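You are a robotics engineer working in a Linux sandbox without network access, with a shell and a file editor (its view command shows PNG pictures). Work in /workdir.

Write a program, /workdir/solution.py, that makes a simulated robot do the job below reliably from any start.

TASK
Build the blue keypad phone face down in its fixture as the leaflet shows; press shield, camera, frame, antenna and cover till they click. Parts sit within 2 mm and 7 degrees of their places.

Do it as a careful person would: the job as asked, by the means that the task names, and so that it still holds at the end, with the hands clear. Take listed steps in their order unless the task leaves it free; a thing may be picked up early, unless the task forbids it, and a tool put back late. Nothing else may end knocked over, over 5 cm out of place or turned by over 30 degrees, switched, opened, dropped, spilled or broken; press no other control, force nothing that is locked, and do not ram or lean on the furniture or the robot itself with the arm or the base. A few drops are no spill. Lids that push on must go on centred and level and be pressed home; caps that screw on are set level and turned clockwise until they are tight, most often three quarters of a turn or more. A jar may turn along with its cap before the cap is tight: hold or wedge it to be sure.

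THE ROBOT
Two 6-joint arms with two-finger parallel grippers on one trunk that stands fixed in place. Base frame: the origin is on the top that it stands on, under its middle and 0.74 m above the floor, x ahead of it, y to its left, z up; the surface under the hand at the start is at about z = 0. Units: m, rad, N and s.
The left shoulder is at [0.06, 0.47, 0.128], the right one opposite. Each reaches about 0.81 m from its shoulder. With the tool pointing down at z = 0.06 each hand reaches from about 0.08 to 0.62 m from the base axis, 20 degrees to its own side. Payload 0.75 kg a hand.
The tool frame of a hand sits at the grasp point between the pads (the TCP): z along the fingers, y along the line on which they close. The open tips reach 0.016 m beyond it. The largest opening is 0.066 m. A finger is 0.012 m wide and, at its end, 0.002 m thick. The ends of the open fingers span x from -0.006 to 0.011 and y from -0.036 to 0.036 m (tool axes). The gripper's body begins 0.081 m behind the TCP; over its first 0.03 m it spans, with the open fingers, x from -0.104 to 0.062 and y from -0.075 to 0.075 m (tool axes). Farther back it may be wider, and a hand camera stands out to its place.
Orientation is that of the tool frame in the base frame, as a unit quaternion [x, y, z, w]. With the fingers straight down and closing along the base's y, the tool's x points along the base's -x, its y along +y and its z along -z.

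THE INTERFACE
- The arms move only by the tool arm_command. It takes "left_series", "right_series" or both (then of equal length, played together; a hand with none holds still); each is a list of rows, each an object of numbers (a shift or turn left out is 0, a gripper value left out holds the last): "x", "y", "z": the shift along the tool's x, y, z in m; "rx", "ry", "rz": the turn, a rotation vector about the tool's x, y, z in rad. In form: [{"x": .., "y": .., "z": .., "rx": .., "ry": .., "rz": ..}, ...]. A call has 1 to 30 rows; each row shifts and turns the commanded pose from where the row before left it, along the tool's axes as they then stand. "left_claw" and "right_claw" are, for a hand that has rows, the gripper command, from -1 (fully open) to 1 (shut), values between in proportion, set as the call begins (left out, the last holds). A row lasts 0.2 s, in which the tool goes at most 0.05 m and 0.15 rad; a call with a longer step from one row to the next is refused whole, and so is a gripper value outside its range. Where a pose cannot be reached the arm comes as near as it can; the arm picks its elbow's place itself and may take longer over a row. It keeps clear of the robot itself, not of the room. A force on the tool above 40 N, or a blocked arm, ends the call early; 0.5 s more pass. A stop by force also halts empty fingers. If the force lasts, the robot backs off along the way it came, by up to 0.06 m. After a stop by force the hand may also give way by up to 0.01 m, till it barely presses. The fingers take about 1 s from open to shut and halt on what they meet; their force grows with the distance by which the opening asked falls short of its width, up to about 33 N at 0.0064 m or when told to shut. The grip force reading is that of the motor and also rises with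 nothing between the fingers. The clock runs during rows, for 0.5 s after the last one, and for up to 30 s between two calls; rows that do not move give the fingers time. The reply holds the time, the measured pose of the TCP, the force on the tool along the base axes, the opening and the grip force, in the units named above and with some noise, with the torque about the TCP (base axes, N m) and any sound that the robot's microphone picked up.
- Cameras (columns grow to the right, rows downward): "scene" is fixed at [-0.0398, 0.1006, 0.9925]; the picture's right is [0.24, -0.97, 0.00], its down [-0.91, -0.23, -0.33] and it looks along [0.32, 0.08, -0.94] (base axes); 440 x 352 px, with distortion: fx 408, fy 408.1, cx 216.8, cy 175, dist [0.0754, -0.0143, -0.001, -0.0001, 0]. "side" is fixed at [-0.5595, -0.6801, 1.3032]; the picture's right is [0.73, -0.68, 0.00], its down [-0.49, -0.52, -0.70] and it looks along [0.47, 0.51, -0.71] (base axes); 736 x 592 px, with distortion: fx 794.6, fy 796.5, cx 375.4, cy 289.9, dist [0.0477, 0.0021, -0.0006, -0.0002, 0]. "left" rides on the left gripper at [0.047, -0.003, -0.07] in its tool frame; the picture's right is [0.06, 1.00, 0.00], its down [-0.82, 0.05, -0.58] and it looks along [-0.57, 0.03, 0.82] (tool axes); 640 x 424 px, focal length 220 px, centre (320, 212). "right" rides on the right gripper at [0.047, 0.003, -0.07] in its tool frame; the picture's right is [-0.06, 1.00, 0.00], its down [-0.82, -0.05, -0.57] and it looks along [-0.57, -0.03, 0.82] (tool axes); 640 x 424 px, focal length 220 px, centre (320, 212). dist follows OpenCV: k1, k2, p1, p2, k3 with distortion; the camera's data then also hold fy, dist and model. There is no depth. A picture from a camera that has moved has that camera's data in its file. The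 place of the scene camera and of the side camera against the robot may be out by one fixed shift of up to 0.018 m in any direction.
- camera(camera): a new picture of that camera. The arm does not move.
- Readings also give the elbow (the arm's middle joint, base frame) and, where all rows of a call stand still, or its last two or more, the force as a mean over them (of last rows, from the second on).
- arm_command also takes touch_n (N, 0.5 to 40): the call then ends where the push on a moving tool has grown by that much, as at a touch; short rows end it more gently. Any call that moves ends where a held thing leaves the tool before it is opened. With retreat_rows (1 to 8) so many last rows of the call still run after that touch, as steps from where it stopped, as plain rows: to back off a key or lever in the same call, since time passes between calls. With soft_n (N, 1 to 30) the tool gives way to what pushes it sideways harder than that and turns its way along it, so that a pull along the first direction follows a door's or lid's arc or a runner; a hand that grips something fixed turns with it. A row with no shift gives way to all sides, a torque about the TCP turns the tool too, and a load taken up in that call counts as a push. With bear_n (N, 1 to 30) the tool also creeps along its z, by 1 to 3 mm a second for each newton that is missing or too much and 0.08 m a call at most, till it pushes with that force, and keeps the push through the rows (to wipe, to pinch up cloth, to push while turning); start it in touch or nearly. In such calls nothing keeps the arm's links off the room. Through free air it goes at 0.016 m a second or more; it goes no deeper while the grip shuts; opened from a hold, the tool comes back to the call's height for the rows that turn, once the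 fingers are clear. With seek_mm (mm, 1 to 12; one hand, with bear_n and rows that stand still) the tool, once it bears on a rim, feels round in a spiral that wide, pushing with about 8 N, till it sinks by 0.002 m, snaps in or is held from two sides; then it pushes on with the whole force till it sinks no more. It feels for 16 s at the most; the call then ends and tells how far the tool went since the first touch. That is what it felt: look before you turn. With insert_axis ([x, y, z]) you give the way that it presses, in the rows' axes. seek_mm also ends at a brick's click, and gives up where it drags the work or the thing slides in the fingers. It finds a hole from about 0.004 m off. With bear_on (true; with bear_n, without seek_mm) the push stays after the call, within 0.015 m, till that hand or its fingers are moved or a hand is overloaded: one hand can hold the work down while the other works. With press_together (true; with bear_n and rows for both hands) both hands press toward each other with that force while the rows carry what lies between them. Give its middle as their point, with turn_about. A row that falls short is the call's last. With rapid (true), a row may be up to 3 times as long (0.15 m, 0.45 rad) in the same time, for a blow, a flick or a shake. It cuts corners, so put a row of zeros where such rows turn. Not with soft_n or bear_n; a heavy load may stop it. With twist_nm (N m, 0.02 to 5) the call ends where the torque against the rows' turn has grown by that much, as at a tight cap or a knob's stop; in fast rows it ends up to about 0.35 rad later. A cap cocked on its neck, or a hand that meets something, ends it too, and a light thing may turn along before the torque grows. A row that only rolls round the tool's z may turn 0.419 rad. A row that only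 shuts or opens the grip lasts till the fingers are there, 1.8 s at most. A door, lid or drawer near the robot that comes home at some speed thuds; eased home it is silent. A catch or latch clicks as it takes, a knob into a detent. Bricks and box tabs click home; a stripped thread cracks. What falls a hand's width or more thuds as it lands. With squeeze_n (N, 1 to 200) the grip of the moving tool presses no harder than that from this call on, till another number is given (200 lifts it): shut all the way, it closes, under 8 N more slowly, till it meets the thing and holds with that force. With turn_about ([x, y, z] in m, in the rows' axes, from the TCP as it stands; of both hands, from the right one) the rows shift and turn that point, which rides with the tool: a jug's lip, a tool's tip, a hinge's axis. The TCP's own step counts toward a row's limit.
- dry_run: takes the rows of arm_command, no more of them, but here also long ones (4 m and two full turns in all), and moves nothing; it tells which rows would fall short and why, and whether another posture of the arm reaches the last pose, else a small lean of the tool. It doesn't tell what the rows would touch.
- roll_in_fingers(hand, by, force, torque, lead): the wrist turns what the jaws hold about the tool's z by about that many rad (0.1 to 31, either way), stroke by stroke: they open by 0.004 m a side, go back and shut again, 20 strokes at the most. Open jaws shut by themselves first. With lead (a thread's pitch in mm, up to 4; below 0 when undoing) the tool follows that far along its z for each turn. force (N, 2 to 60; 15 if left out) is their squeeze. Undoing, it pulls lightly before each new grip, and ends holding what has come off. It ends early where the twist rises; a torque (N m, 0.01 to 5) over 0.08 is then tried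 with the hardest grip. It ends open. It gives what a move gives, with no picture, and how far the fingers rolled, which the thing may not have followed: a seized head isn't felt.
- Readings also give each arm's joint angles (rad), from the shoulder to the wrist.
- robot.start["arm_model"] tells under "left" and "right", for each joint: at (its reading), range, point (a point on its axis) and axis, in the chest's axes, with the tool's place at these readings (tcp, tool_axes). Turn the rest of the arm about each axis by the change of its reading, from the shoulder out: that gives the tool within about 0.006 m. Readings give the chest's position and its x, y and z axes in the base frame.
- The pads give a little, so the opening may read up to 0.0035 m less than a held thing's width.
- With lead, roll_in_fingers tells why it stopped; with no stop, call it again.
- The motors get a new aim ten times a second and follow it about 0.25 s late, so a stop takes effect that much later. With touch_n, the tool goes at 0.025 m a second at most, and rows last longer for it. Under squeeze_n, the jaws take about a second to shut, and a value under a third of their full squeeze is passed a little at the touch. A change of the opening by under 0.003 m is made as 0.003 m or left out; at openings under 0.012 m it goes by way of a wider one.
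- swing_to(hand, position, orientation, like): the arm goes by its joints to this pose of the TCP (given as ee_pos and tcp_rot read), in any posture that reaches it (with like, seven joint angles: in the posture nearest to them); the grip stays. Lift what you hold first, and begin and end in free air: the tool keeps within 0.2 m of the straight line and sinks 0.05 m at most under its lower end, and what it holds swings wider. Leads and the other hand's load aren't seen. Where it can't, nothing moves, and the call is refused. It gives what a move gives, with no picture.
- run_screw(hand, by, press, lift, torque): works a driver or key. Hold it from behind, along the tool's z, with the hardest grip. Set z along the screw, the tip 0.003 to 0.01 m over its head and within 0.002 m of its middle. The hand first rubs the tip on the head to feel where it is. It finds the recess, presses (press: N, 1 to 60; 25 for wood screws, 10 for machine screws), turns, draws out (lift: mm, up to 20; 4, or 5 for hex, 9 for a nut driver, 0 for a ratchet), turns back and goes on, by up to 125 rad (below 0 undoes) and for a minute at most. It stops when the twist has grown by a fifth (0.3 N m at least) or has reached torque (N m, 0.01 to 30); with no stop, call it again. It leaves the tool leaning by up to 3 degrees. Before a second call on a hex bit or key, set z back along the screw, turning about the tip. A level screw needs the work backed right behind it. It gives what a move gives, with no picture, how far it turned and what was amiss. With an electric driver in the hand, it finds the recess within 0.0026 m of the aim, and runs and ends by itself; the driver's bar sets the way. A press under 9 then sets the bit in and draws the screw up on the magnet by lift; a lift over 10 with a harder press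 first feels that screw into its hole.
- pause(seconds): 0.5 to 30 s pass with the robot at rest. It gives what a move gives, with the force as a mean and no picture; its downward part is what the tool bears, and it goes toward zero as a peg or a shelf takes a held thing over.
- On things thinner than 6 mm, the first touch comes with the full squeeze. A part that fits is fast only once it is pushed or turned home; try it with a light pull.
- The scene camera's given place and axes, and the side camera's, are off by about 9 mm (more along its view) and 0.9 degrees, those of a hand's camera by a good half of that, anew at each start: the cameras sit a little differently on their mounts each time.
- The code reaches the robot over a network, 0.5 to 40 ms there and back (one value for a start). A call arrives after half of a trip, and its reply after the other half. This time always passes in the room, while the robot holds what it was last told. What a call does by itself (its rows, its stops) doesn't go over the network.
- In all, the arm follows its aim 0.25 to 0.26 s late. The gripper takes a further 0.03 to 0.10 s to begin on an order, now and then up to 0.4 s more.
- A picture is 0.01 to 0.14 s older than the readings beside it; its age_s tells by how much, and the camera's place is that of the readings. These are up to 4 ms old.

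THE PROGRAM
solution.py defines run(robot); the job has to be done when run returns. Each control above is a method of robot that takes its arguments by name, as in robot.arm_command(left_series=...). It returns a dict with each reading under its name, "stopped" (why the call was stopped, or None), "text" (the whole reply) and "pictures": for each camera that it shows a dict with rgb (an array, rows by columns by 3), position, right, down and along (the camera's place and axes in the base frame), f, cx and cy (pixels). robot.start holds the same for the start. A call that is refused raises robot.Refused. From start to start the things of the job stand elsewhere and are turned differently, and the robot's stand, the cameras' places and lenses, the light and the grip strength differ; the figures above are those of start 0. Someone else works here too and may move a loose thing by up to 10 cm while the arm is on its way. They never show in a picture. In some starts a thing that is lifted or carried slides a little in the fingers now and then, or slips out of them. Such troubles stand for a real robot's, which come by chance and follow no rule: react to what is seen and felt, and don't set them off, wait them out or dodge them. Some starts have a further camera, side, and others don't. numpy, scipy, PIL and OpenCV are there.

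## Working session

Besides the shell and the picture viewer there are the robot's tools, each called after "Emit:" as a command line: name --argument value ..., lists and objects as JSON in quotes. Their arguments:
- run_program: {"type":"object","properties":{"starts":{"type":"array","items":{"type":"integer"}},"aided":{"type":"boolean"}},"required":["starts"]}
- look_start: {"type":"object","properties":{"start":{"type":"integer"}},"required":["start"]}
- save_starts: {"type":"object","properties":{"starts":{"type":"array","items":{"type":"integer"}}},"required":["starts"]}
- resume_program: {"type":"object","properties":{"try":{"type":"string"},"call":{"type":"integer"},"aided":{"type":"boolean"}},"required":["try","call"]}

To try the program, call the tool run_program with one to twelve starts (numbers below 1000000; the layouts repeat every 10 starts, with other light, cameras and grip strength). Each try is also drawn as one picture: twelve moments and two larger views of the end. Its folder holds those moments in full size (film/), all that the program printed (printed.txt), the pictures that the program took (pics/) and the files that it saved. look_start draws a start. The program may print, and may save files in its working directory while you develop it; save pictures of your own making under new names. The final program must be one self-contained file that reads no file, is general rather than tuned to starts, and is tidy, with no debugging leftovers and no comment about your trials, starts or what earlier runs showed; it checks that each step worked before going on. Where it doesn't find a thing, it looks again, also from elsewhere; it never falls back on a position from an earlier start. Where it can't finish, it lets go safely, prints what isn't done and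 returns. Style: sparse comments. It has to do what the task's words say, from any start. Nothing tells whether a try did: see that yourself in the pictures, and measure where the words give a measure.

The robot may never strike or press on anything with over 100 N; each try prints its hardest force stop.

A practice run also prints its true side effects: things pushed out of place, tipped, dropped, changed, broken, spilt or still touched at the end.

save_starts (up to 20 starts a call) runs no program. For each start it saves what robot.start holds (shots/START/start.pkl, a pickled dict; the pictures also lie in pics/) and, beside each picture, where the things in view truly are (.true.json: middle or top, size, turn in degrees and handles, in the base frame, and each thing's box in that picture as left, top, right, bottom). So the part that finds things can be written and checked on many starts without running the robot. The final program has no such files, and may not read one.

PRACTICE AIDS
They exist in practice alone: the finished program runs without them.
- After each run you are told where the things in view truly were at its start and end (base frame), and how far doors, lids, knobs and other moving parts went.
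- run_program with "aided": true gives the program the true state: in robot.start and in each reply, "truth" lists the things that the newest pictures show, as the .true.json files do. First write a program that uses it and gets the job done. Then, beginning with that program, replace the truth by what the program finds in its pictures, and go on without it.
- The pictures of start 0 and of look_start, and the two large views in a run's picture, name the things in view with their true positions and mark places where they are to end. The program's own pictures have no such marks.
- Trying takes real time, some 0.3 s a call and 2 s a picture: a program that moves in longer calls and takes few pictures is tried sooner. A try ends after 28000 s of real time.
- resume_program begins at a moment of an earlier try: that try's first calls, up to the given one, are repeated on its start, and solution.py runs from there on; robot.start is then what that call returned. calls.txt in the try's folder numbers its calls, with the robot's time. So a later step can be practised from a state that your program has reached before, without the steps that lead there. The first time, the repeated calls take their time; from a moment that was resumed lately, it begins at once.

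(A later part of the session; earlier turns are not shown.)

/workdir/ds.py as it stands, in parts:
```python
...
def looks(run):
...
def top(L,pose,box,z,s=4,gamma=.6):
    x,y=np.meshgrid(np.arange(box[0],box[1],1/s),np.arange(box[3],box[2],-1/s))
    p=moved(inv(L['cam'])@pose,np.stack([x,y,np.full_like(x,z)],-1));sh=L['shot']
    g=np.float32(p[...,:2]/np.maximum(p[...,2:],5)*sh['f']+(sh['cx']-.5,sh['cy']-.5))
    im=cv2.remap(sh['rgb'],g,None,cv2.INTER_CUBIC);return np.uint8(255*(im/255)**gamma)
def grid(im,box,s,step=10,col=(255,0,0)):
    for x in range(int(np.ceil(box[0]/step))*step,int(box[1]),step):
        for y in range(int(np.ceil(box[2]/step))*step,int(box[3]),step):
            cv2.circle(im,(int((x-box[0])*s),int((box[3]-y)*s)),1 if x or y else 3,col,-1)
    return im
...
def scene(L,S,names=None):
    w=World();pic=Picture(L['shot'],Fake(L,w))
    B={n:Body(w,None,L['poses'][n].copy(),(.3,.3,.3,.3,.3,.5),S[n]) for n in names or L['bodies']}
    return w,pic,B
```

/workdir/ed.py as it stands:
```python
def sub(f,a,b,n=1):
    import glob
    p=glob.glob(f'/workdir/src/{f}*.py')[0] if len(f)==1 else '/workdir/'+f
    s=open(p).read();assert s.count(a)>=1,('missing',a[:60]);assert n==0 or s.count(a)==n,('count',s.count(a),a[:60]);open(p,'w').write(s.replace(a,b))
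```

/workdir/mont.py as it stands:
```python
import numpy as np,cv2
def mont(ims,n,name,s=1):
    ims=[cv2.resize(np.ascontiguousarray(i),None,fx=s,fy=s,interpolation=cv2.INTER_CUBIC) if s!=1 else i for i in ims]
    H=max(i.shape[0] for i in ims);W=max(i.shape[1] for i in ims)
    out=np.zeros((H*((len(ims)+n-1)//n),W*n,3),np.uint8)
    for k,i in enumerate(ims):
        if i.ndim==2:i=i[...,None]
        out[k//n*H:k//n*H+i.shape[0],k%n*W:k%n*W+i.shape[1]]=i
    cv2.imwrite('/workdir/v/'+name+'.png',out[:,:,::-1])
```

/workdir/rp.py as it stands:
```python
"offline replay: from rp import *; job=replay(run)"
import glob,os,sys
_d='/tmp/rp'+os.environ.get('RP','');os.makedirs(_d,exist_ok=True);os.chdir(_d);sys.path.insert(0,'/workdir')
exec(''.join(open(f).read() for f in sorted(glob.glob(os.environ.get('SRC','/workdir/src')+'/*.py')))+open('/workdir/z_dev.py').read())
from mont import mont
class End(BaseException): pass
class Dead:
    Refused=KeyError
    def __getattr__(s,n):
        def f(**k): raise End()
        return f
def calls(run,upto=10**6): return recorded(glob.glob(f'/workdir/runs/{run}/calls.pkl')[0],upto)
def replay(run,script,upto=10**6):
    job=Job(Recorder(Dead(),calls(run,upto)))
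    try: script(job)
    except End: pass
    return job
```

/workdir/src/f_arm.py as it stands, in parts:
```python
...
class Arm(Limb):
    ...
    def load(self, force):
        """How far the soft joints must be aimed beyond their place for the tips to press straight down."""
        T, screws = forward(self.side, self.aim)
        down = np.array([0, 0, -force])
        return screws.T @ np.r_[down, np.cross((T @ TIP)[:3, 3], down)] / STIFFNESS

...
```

View /workdir/v/a.png

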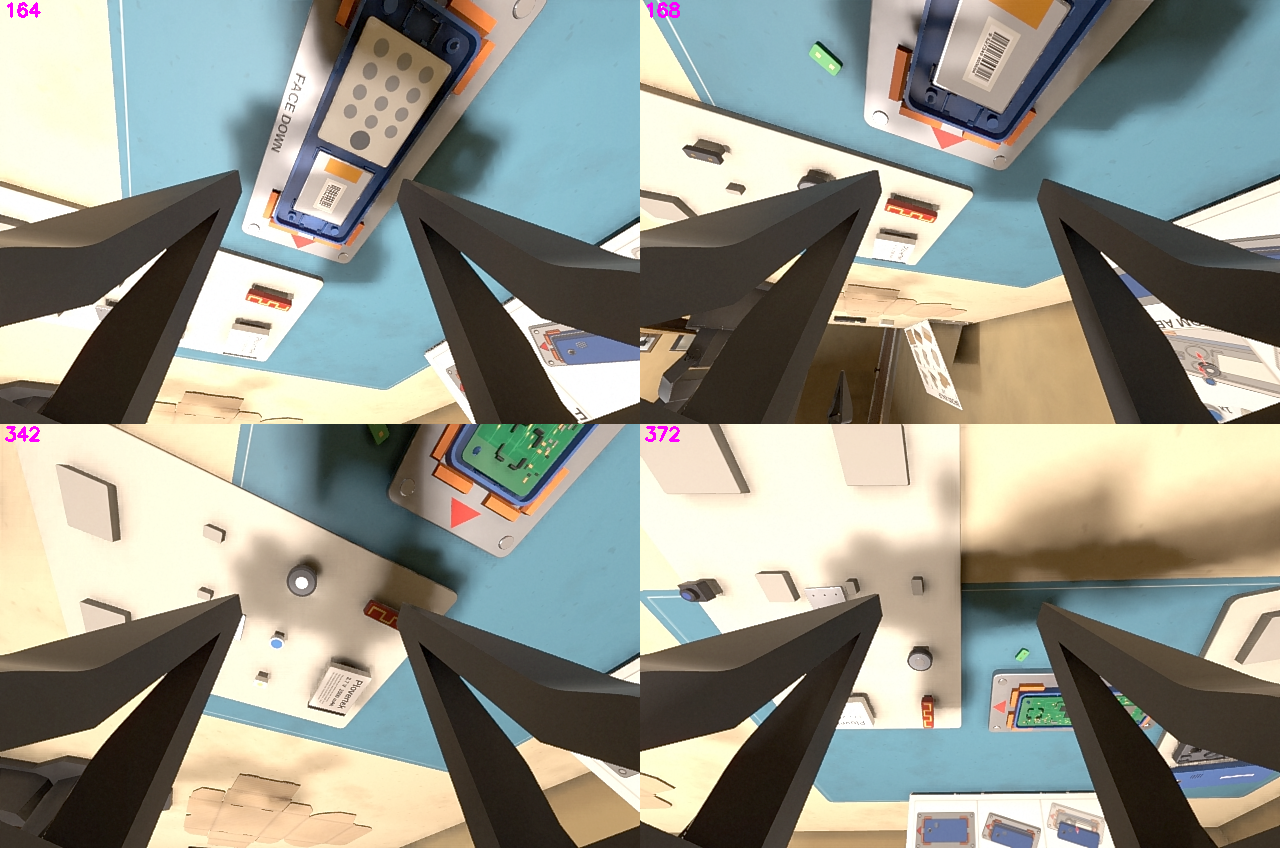

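```bash
cd /workdir && grep -l "left the tool" runs/*/dev.txt; cat > t63.py <<'EOF'
import pickle,glob,numpy as np,subprocess,re
np.set_printoptions(precision=0,suppress=True)
for f in subprocess.getoutput('grep -l "left the tool" runs/*/dev.txt').split():
    d=f[:-8];C=[]
    with open(d+'/calls.pkl','rb') as g:
        pickle.load(g)
        while True:
            try: c=pickle.load(g)
            except EOFError: break
            c[2].pop('pictures',None);C.append(c)
    for i,(n,k,r) in enumerate(C):
        if 'left the tool' in r['text']:
            a='left' if 'left_series' in k else 'right'
            p0=np.array(C[i-1][2][a+'_ee_pos'])*1000;p1=np.array(r[a+'_ee_pos'])*1000
            T0={};T1={}
            for c in C[:i]:
                for t in c[2].get('truth') or []: T0[t['name']]=t
            for c in C[i+1:i+22]:
                for t in c[2].get('truth') or []: T1.setdefault(t['name'],t)
            near=min(T0,key=lambda n:np.hypot(*(np.array(T0[n]['centre'][:2])*1000-p0[:2]))+ (100 if 'board' in n and 'main' not in n else 0)) if T0 else None
            t=T1.get(near)
            print(d[5:],i+1,a,re.search(r'row \d+',r['text']).group(0),'of',len(k[a+'_series']),p0,p1,near,t and (np.array(t['centre'])*1000,t['yaw'],t['tilt']),[l for l in r['text'].splitlines() if 'sound' in l or 'thud' in l])
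EOF
python t63.py
```

```text
runs/014_start2/dev.txt
runs/017_start2/dev.txt
runs/017_start3/dev.txt
runs/020_start3/dev.txt
runs/020_start6/dev.txt
runs/024_start1/dev.txt
runs/026_start14/dev.txt
runs/026_start5/dev.txt
runs/028_start20/dev.txt
014_start2 525 left row 3 of 4 [155. -79.  38.] [154. -79.  52.] torch lamp (array([160., -67.,  16.]), -74.0, 0) []
014_start2 713 left row 4 of 6 [311. 218.  36.] [312. 218.  51.] antenna block (array([311., 227.,  20.]), -91.0, 2) []
017_start2 156 left row 3 of 6 [159. -74.  37.] [160. -76.  53.] key sheet None []
017_start3 122 left row 4 of 7 [312. 196.  31.] [311. 195.  33.] key sheet None []Traceback (most recent call last):
  File "/workdir/t63.py", line 14, in <module>
    p0=np.array(C[i-1][2][a+'_ee_pos'])*1000;p1=np.array(r[a+'_ee_pos'])*1000
                ~~~~~~~~~^^^^^^^^^^^^^
KeyError: 'left_ee_pos'
```

```bash
cd /workdir && python - <<'EOF'
from ed import sub
sub('t63.py',"p0=np.array(C[i-1][2][a+'_ee_pos'])*1000","p0=np.array(next(c[2] for c in C[i-1::-1] if a+'_ee_pos' in c[2])[a+'_ee_pos'])*1000")
EOF
python t63.py | tail -n +5; python - <<'EOF'
import pickle
with open('/workdir/runs/028_start20/calls.pkl','rb') as g:
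    pickle.load(g)
    for i in range(1,700):
        n,k,r=pickle.load(g)
        if i in(135,294,699): print(i,r['text'][:1500],'\n')
EOF
```

```text
020_start3 96 left row 6 of 11 [191. -40.  49.] [253.  81.  58.] key sheet (array([226.,  28.,  15.]), -97.0, 13) []
020_start3 529 left row 3 of 5 [310. 222.  38.] [310. 224.  51.] antenna block (array([310., 227.,  24.]), -91.0, 0) []
020_start6 504 right row 7 of 8 [319. -54.  46.] [176.  22.  48.] ringer speaker (array([453., -78.,   3.]), -129.0, 180) []
024_start1 517 left row 3 of 5 [295. 138.  43.] [296. 138.  56.] ringer speaker (array([297., 142.,  23.]), -89.0, 0) []
024_start1 558 left row 5 of 5 [307. 183.  60.] [305. 182.  50.] white battery (array([310., 186.,  25.]), -89.0, 3) []
026_start14 342 left row 3 of 4 [225. -64.  29.] [225. -64.  48.] shield can (array([229., -56.,  15.]), -82.0, 0) []
026_start5 145 left row 4 of 10 [310. -18.  52.] [310.  79.  58.] microphone (array([316.,  24.,  10.]), -54.0, 90) []
028_start20 294 left row 6 of 9 [298. 349.  46.] [308. 213.  58.] green main board (array([300., 295.,  16.]), -81.0, 1) []
028_start20 699 right row 12 of 12 [106.  15.  29.] [108.  16.  40.] white battery (array([104.,  16.,  16.]), -87.0, 0) []
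135 time: 206.3
left_ee_pos: [0.254, 0.1161, 0.0621]
left_tcp_rot: [0.696, 0.718, -0.009, -0.01]
left_force: [3.1, -5.3, -1.3]
left_mean force: [2.2, -4.42, -0.96]
left_ft_torque: [0.05, 0.04, 0.01]
left_gripper_width: 0.0
left_gripper_force: 25.9
left_joint angles: [1.058, 0.279, 0.0, 1.77, 0.026, 1.108, -0.494]
left_elbow: [0.129, 0.3481, 0.3999]
right_ee_pos: [0.2592, -0.3863, 0.1607]
right_tcp_rot: [-0.505, 0.863, 0.009, 0.019]
right_force: [0.5, -0.9, -0.3]
right_mean force: [0.11, 0.18, 0.01]
right_ft_torque: [-0.01, -0.05, 0.02]
right_gripper_width: 0.0655
right_gripper_force: 0.1
right_joint angles: [0.377, -0.475, 0.0, 2.253, 0.023, 1.33, -0.689]
right_elbow: [-0.0182, -0.5009, 0.4218]
left joints allow a turn about the tool's z of: [2.443, -3.491]
chest position: [0.0, 0.0001, 0.1279]
chest axes: [[1.0, 0.0, 0.0], [0.0, 1.0, 0.0], [0.0, 0.0, 1.0]] 

294 time: 580.4
left_ee_pos: [0.3076, 0.2129, 0.0585]
left_tcp_rot: [0.672, 0.741, -0.003, -0.017]
left_force: [-0.4, 1.3, -0.2]
left_ft_torque: [-0.01, -0.05, -0.03]
left_gripper_width: 0.0074
left_gripper_force: 0.0
left_joint angles: [0.799, 0.164, 0.0, 1.957, 0.009, 1.054, -0.677]
left_elbow: [0.135, 0.393, 0.414]
right_ee_pos: [0.2606, -0.3863, 0.1592]
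right_tcp_rot: [-0.507, 0.862, 0.004, 0.014]
right_force: [0.1, -0.3, -0.3]
right_ft_torque: [-0.06, 0.0, 0.01]
right_gripper_width: 0.0655
right_gripper_force: 0.0
right_joint angles: [0.386, -0.463, 0.0, 2.25, 0.01, 1.33, -0.681]
right_elbow: [-0.015, -0.5001, 0.4231]
left joints allow a turn about the tool's z of: [2.269, -3.665]
chest position: [0.0, 0.0001, 0.1279]
chest axes: [[1.0, 0.0, 0.0], [0.0, 1.0, 0.0], [0.0, 0.0, 1.0]]
stopped in row 6 (left hand): the held thing left the tool; the commanded pose is now the measured one 

699 time: 1346.1
left_ee_pos: [0.3315, 0.3394, 0.1675]
left_tcp_rot: [0.363, 0.932, -0.013, -0.014]
left_force: [-0.6, -1.2, 1.1]
left_ft_torque: [0.09, 0.06, 0.0]
left_gripper_width: 0.0654
left_gripper_force: 0.0
left_joint angles: [0.429, -0.15, 0.0, 1.944, 0.03, 1.374, -0.321]
left_elbow: [0.073, 0.4639, 0.434]
right_ee_pos: [0.1082, 0.0158, 0.0403]
right_tcp_rot: [0.725, -0.689, -0.003, 0.015]
right_force: [-0.8, -2.2, -0.7]
right_ft_torque: [0.07, 0.01, -0.02]
right_gripper_width: 0.0183
right_gripper_force: 0.1
right_joint angles: [1.463, 0.572, 0.0, 1.368, 0.024, 1.222, -0.168]
right_elbow: [0.083, -0.2589, 0.348]
right joints allow a turn about the tool's z of: [3.142, -2.793]
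chest position: [0.0, 0.0001, 0.1279]
chest axes: [[1.0, 0.0, 0.0], [0.0, 1.0, 0.0], [0.0, 0.0, 1.0]]
stopped in row 12 (right hand): the held thing left the tool; the commanded pose is now the measured one 
```

```bash
cd /workdir && python - <<'EOF'
import pickle,glob,json
seen=set()
for d in sorted(glob.glob('runs/02[68]_*')):
  with open(d+'/calls.pkl','rb') as g:
    pickle.load(g)
    while True:
        try: n,k,r=pickle.load(g)
        except EOFError: break
        if n=='dry_run':
            key=''.join(c for c in r['text'] if not c.isdigit())
            if key not in seen: seen.add(key);print(d,{a:b for a,b in r.items() if a!='pictures'},'\n')
for s in (0,3):
    t=json.load(open(glob.glob(f'shots/{s}/pics/*scene.true.json')[0]))
    for x in t if isinstance(t,list) else t['things']: print(s,x['name'],x.get('centre'),x.get('size'),x.get('yaw'),x.get('foot_top_z'))
EOF
```

```text
runs/026_start10 {'stopped': None, 'text': 'every row is in reach', 'every row is in reach': '', 'truth': [{'name': 'front shell', 'centre': [0.216, 0.339, 0.018], 'size': [0.134, 0.056, 0.01], 'yaw': -75.0, 'tilt': 0, 'foot_top_z': [0.013, 0.023]}, {'name': 'green main board', 'centre': [0.298, 0.358, 0.015], 'size': [0.126, 0.044, 0.004], 'yaw': -79.0, 'tilt': 0, 'foot_top_z': [0.013, 0.017]}, {'name': 'display module', 'centre': [0.109, 0.008, 0.015], 'size': [0.044, 0.036, 0.004], 'yaw': -88.0, 'tilt': 0, 'foot_top_z': [0.013, 0.017]}, {'name': 'key sheet', 'centre': [0.108, -0.084, 0.016], 'size': [0.055, 0.045, 0.005], 'yaw': -94.0, 'tilt': 0, 'foot_top_z': [0.013, 0.018]}, {'name': 'earpiece', 'centre': [0.178, 0.021, 0.015], 'size': [0.008, 0.016, 0.004], 'yaw': -91.0, 'tilt': 0, 'foot_top_z': [0.013, 0.017]}, {'name': 'microphone', 'centre': [0.177, -0.023, 0.015], 'size':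 [0.007, 0.012, 0.004], 'yaw': -91.0, 'tilt': 0, 'foot_top_z': [0.013, 0.017]}, {'name': 'ringer speaker', 'centre': [0.238, 0.016, 0.016], 'size': [0.02, 0.02, 0.006], 'yaw': -91.0, 'tilt': 0, 'foot_top_z': [0.013, 0.019]}, {'name': 'vibration motor', 'centre': [0.237, -0.04, 0.016], 'size': [0.012, 0.012, 0.005], 'yaw': -91.0, 'tilt': 0, 'foot_top_z': [0.013, 0.018]}, {'name': 'torch lamp', 'centre': [0.236, -0.09, 0.016], 'size': [0.008, 0.012, 0.006], 'yaw': -91.0, 'tilt': 0, 'foot_top_z': [0.013, 0.019]}, {'name': 'white battery', 'centre': [0.306, -0.073, 0.016], 'size': [0.06, 0.04, 0.007], 'yaw': -88.0, 'tilt': 0, 'foot_top_z': [0.013, 0.02]}, {'name': 'shield can', 'centre': [0.176, -0.073, 0.015], 'size': [0.026, 0.03, 0.003], 'yaw': -87.0, 'tilt': 0, 'foot_top_z': [0.013, 0.016]}, {'name': 'camera module', 'centre': [0.175, -0.121, 0.018], 'size': [0.012, 0.012, 0.011], 'yaw': -91.0, 'tilt': 0, 'foot_top_z': [0.013, 0.024]}, {'name': 'inner frame', 'centre': [0.38, 0.377, 0.011], 'size': [0.134, 0.056, 0.01], 'yaw': -76.0, 'tilt': 0, 'foot_top_z': [0.006, 0.016]}, {'name': 'antenna block', 'centre': [0.308, 0.015, 0.016], 'size': [0.011, 0.042, 0.006], 'yaw': -94.0, 'tilt': 0, 'foot_top_z': [0.013, 0.019]}, {'name': 'back cover', 'centre': [0.462, 0.396, 0.011], 'size': [0.134, 0.056, 0.01], 'yaw': -78.0, 'tilt': 0, 'foot_top_z': [0.006, 0.016]}, {'name': 'parts board', 'centre': [0.211, -0.045, 0.007], 'size': [0.19, 0.276, 0.013], 'yaw': -91.0, 'tilt': 0, 'foot_top_z': [0.0, 0.013]}]} 

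runs/026_start13 {'stopped': None, 'text': "left hand would fall short: row 2 (row 2: the arm would meet the robot's body; short by 0.007 m and 0.0 rad; no clear posture reaches the last pose from here; it does with the tool turned by [0.07, 0.244, 0.0] rad about the base axes)", 'left hand would fall short': "row 2 (row 2: the arm would meet the robot's body; short by 0.007 m and 0.0 rad; no clear posture reaches the last pose from here; it does with the tool turned by [0.07, 0.244, 0.0] rad about the base axes)", 'truth': [{'name': 'front shell', 'centre': [0.22, 0.403, 0.018], 'size': [0.134, 0.056, 0.01], 'yaw': -103.0, 'tilt': 0, 'foot_top_z': [0.013, 0.023]}, {'name': 'green main board', 'centre': [0.301, 0.381, 0.015], 'size': [0.126, 0.044, 0.004], 'yaw': -107.0, 'tilt': 0, 'foot_top_z': [0.013, 0.017]}, {'name': 'display module', 'centre': [0.231, 0.047, 0.015], 'size': [0.044, 0.036, 0.004], 'yaw': -113.0, 'tilt': 0, 'foot_top_z': [0.013, 0.017]}, {'name': 'key sheet', 'centre': [0.19, -0.036, 0.016], 'size': [0.055, 0.045, 0.005], 'yaw': -119.0, 'tilt': 0, 'foot_top_z': [0.013, 0.018]}, {'name': 'earpiece', 'centre': [0.298, 0.029, 0.015], 'size': [0.008, 0.016, 0.004], 'yaw': -116.0, 'tilt': 0, 'foot_top_z': [0.013, 0.017]}, {'name': 'microphone', 'centre': [0.279, -0.01, 0.015], 'size': [0.007, 0.012, 0.004], 'yaw': -116.0, 'tilt': 0, 'foot_top_z': [0.013, 0.017]}, {'name': 'ringer speaker', 'centre': [0.35, 0.0, 0.016], 'size': [0.02, 0.02, 0.006], 'yaw': -116.0, 'tilt': 0, 'foot_top_z': [0.013, 0.019]}, {'name': 'vibration motor', 'centre': [0.326, -0.051, 0.016], 'size': [0.012, 0.012, 0.005], 'yaw': -116.0, 'tilt': 0, 'foot_top_z': [0.013, 0.018]}, {'name': 'torch lamp', 'centre': [0.304, -0.096, 0.016], 'size': [0.008, 0.012, 0.006], 'yaw': -116.0, 'tilt':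 0, 'foot_top_z': [0.013, 0.019]}, {'name': 'white battery', 'centre': [0.375, -0.11, 0.016], 'size': [0.06, 0.04, 0.007], 'yaw': -113.0, 'tilt': 0, 'foot_top_z': [0.013, 0.02]}, {'name': 'shield can', 'centre': [0.257, -0.055, 0.015], 'size': [0.026, 0.03, 0.003], 'yaw': -112.0, 'tilt': 0, 'foot_top_z': [0.013, 0.016]}, {'name': 'camera module', 'centre': [0.236, -0.098, 0.018], 'size': [0.012, 0.012, 0.011], 'yaw': -116.0, 'tilt': 0, 'foot_top_z': [0.013, 0.024]}, {'name': 'inner frame', 'centre': [0.382, 0.359, 0.011], 'size': [0.134, 0.056, 0.01], 'yaw': -104.0, 'tilt': 0, 'foot_top_z': [0.006, 0.016]}, {'name': 'antenna block', 'centre': [0.413, -0.031, 0.016], 'size': [0.011, 0.042, 0.006], 'yaw': -119.0, 'tilt': 0, 'foot_top_z': [0.013, 0.019]}, {'name': 'back cover', 'centre': [0.463, 0.337, 0.011], 'size': [0.134, 0.056, 0.01], 'yaw': -106.0, 'tilt': 0, 'foot_top_z': [0.006, 0.016]}, {'name': 'parts board', 'centre': [0.3, -0.045, 0.007], 'size': [0.19, 0.276, 0.013], 'yaw': -116.0, 'tilt': 0, 'foot_top_z': [0.0, 0.013]}]} 

runs/026_start13 {'stopped': None, 'text': "left hand would fall short: row 2 (row 2: the arm would meet the robot's body; short by 0.007 m and 0.0 rad; no clear posture reaches the last pose from here; it does with the tool turned by [0.07, 0.244, -0.035] rad about the base axes)", 'left hand would fall short': "row 2 (row 2: the arm would meet the robot's body; short by 0.007 m and 0.0 rad; no clear posture reaches the last pose from here; it does with the tool turned by [0.07, 0.244, -0.035] rad about the base axes)", 'truth': [{'name': 'front shell', 'centre': [0.22, 0.403, 0.018], 'size': [0.134, 0.056, 0.01], 'yaw': -103.0, 'tilt': 0, 'foot_top_z': [0.013, 0.023]}, {'name': 'green main board', 'centre': [0.301, 0.381, 0.015], 'size': [0.126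, 0.044, 0.004], 'yaw': -107.0, 'tilt': 0, 'foot_top_z': [0.013, 0.017]}, {'name': 'display module', 'centre': [0.231, 0.047, 0.015], 'size': [0.044, 0.036, 0.004], 'yaw': -113.0, 'tilt': 0, 'foot_top_z': [0.013, 0.017]}, {'name': 'key sheet', 'centre': [0.19, -0.036, 0.016], 'size': [0.055, 0.045, 0.005], 'yaw': -119.0, 'tilt': 0, 'foot_top_z': [0.013, 0.018]}, {'name': 'earpiece', 'centre': [0.298, 0.029, 0.015], 'size': [0.008, 0.016, 0.004], 'yaw': -116.0, 'tilt': 0, 'foot_top_z': [0.013, 0.017]}, {'name': 'microphone', 'centre': [0.279, -0.01, 0.015], 'size': [0.007, 0.012, 0.004], 'yaw': -116.0, 'tilt': 0, 'foot_top_z': [0.013, 0.017]}, {'name': 'ringer speaker', 'centre': [0.35, 0.0, 0.016], 'size': [0.02, 0.02, 0.006], 'yaw': -116.0, 'tilt': 0, 'foot_top_z': [0.013, 0.019]}, {'name': 'vibration motor', 'centre': [0.326, -0.051, 0.016], 'size': [0.012, 0.012, 0.005], 'yaw': -116.0, 'tilt': 0, 'foot_top_z': [0.013, 0.018]}, {'name': 'torch lamp', 'centre': [0.304, -0.096, 0.016], 'size': [0.008, 0.012, 0.006], 'yaw': -116.0, 'tilt': 0, 'foot_top_z': [0.013, 0.019]}, {'name': 'white battery', 'centre': [0.375, -0.11, 0.016], 'size': [0.06, 0.04, 0.007], 'yaw': -113.0, 'tilt': 0, 'foot_top_z': [0.013, 0.02]}, {'name': 'shield can', 'centre': [0.257, -0.055, 0.015], 'size': [0.026, 0.03, 0.003], 'yaw': -112.0, 'tilt': 0, 'foot_top_z': [0.013, 0.016]}, {'name': 'camera module', 'centre': [0.236, -0.098, 0.018], 'size': [0.012, 0.012, 0.011], 'yaw': -116.0, 'tilt': 0, 'foot_top_z': [0.013, 0.024]}, {'name': 'inner frame', 'centre': [0.382, 0.359, 0.011], 'size': [0.134, 0.056, 0.01], 'yaw': -104.0, 'tilt': 0, 'foot_top_z': [0.006, 0.016]}, {'name': 'antenna block', 'centre': [0.413, -0.031, 0.016], 'size': [0.011, 0.042, 0.006], 'yaw': -119.0, 'tilt': 0, 'foot_top_z': [0.013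, 0.019]}, {'name': 'back cover', 'centre': [0.463, 0.337, 0.011], 'size': [0.134, 0.056, 0.01], 'yaw': -106.0, 'tilt': 0, 'foot_top_z': [0.006, 0.016]}, {'name': 'parts board', 'centre': [0.3, -0.045, 0.007], 'size': [0.19, 0.276, 0.013], 'yaw': -116.0, 'tilt': 0, 'foot_top_z': [0.0, 0.013]}]} 

0 front shell [0.216, 0.339, 0.018] [0.134, 0.056, 0.01] -75.0 [0.013, 0.023]
0 green main board [0.298, 0.358, 0.015] [0.126, 0.044, 0.004] -79.0 [0.013, 0.017]
0 display module [0.109, 0.008, 0.015] [0.044, 0.036, 0.004] -88.0 [0.013, 0.017]
0 key sheet [0.108, -0.084, 0.016] [0.055, 0.045, 0.005] -94.0 [0.013, 0.018]
0 earpiece [0.178, 0.021, 0.015] [0.008, 0.016, 0.004] -91.0 [0.013, 0.017]
0 microphone [0.177, -0.023, 0.015] [0.007, 0.012, 0.004] -91.0 [0.013, 0.017]
0 ringer speaker [0.238, 0.016, 0.016] [0.02, 0.02, 0.006] -91.0 [0.013, 0.019]
0 vibration motor [0.237, -0.04, 0.016] [0.012, 0.012, 0.005] -91.0 [0.013, 0.018]
0 torch lamp [0.236, -0.09, 0.016] [0.008, 0.012, 0.006] -91.0 [0.013, 0.019]
0 white battery [0.306, -0.073, 0.016] [0.06, 0.04, 0.007] -88.0 [0.013, 0.02]
0 shield can [0.176, -0.073, 0.015] [0.026, 0.03, 0.003] -87.0 [0.013, 0.016]
0 camera module [0.175, -0.121, 0.018] [0.012, 0.012, 0.011] -91.0 [0.013, 0.024]
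0 inner frame [0.38, 0.377, 0.011] [0.134, 0.056, 0.01] -76.0 [0.006, 0.016]
0 antenna block [0.308, 0.015, 0.016] [0.011, 0.042, 0.006] -94.0 [0.013, 0.019]
0 back cover [0.462, 0.396, 0.011] [0.134, 0.056, 0.01] -78.0 [0.006, 0.016]
0 parts board [0.211, -0.045, 0.007] [0.19, 0.276, 0.013] -91.0 [0.0, 0.013]
3 front shell [0.22, 0.403, 0.018] [0.134, 0.056, 0.01] -103.0 [0.013, 0.023]
3 green main board [0.301, 0.381, 0.015] [0.126, 0.044, 0.004] -107.0 [0.013, 0.017]
3 display module [0.231, 0.047, 0.015] [0.044, 0.036, 0.004] -113.0 [0.013, 0.017]
3 key sheet [0.19, -0.036, 0.016] [0.055, 0.045, 0.005] -119.0 [0.013, 0.018]
3 earpiece [0.298, 0.03, 0.015] [0.008, 0.016, 0.004] -116.0 [0.013, 0.017]
3 microphone [0.279, -0.01, 0.015] [0.007, 0.012, 0.004] -116.0 [0.013, 0.017]
3 ringer speaker [0.35, 0.0, 0.016] [0.02, 0.02, 0.006] -116.0 [0.013, 0.019]
3 vibration motor [0.326, -0.051, 0.016] [0.012, 0.012, 0.005] -116.0 [0.013, 0.018]
3 torch lamp [0.304, -0.096, 0.016] [0.008, 0.012, 0.006] -116.0 [0.013, 0.019]
3 white battery [0.375, -0.11, 0.016] [0.06, 0.04, 0.007] -113.0 [0.013, 0.02]
3 shield can [0.257, -0.055, 0.015] [0.026, 0.03, 0.003] -112.0 [0.013, 0.016]
3 camera module [0.236, -0.098, 0.018] [0.012, 0.012, 0.011] -116.0 [0.013, 0.024]
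3 inner frame [0.382, 0.359, 0.011] [0.134, 0.056, 0.01] -104.0 [0.006, 0.016]
3 antenna block [0.413, -0.031, 0.016] [0.011, 0.042, 0.006] -119.0 [0.013, 0.019]
3 back cover [0.463, 0.338, 0.011] [0.134, 0.056, 0.01] -106.0 [0.006, 0.016]
3 parts board [0.3, -0.045, 0.007] [0.19, 0.276, 0.013] -116.0 [0.0, 0.013]
```

```bash
cd /workdir && python - <<'EOF'
import cv2,glob
from mont import mont
ims=[cv2.imread(glob.glob(f'shots/{s}/pics/*scene.png')[0])[:,:,::-1] for s in range(9)]
mont(ims,3,'a')
EOF
```

```text
(no output)
```

View /workdir/v/a.png

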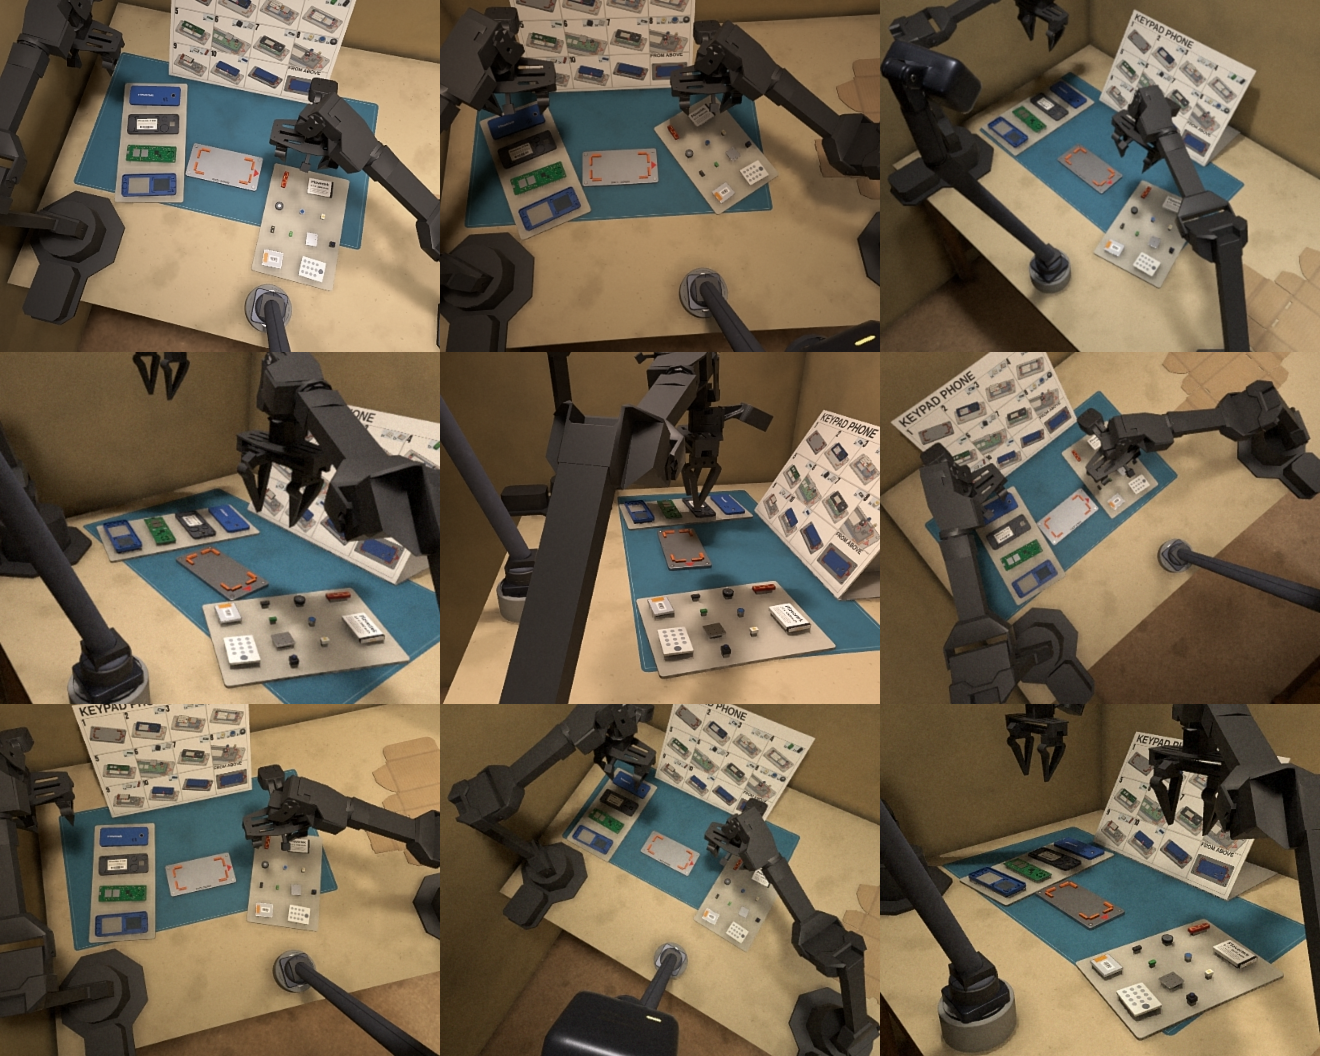

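```bash
cd /workdir && cat > t64.py <<'EOF'
from ds import *
import json
t=json.load(open(glob.glob('/workdir/shots/0/pics/*scene.true.json')[0]))
print([(x['centre'],x['size'],x['yaw']) for x in (t if isinstance(t,list) else t['things']) if 'parts' in x['name']])
D=looks('028_start20');ims=[]
for n,L in D.items():
    c=inv(L['poses']['large'])@L['cam']
    if n>296 and abs(c[0,3])<130 and -170<c[1,3]<60: print(n,c[:3,3].round())
box=(-110,110,-190,190)
for n in (297,299,301,303):
    if n in D: ims.append(grid(top(D[n],D[n]['poses']['large'],box,7,2.5),box,2.5))
mont(ims,4,'a')
EOF
python t64.py
```

```text
[([0.211, -0.045, 0.007], [0.19, 0.276, 0.013], -91.0)]
297 [-46. -57. 214.]
299 [ 19.  14. 142.]
301 [  42. -138.  142.]
303 [-30. -71. 137.]
306 [ 28. -55. 116.]
309 [ 31. -55. 100.]
312 [ 26. -56.  87.]
450 [-41.  39. 110.]
453 [-38.  39.  98.]
456 [-43.  37.  83.]
651 [ 127. -125.  131.]
720 [127. -60. 119.]
771 [ 89. -52. 115.]
774 [ 90. -53. 104.]
780 [101. -27. 136.]
782 [ 110. -104.  137.]
787 [ 91. -54. 106.]
851 [107. -56. 113.]
```

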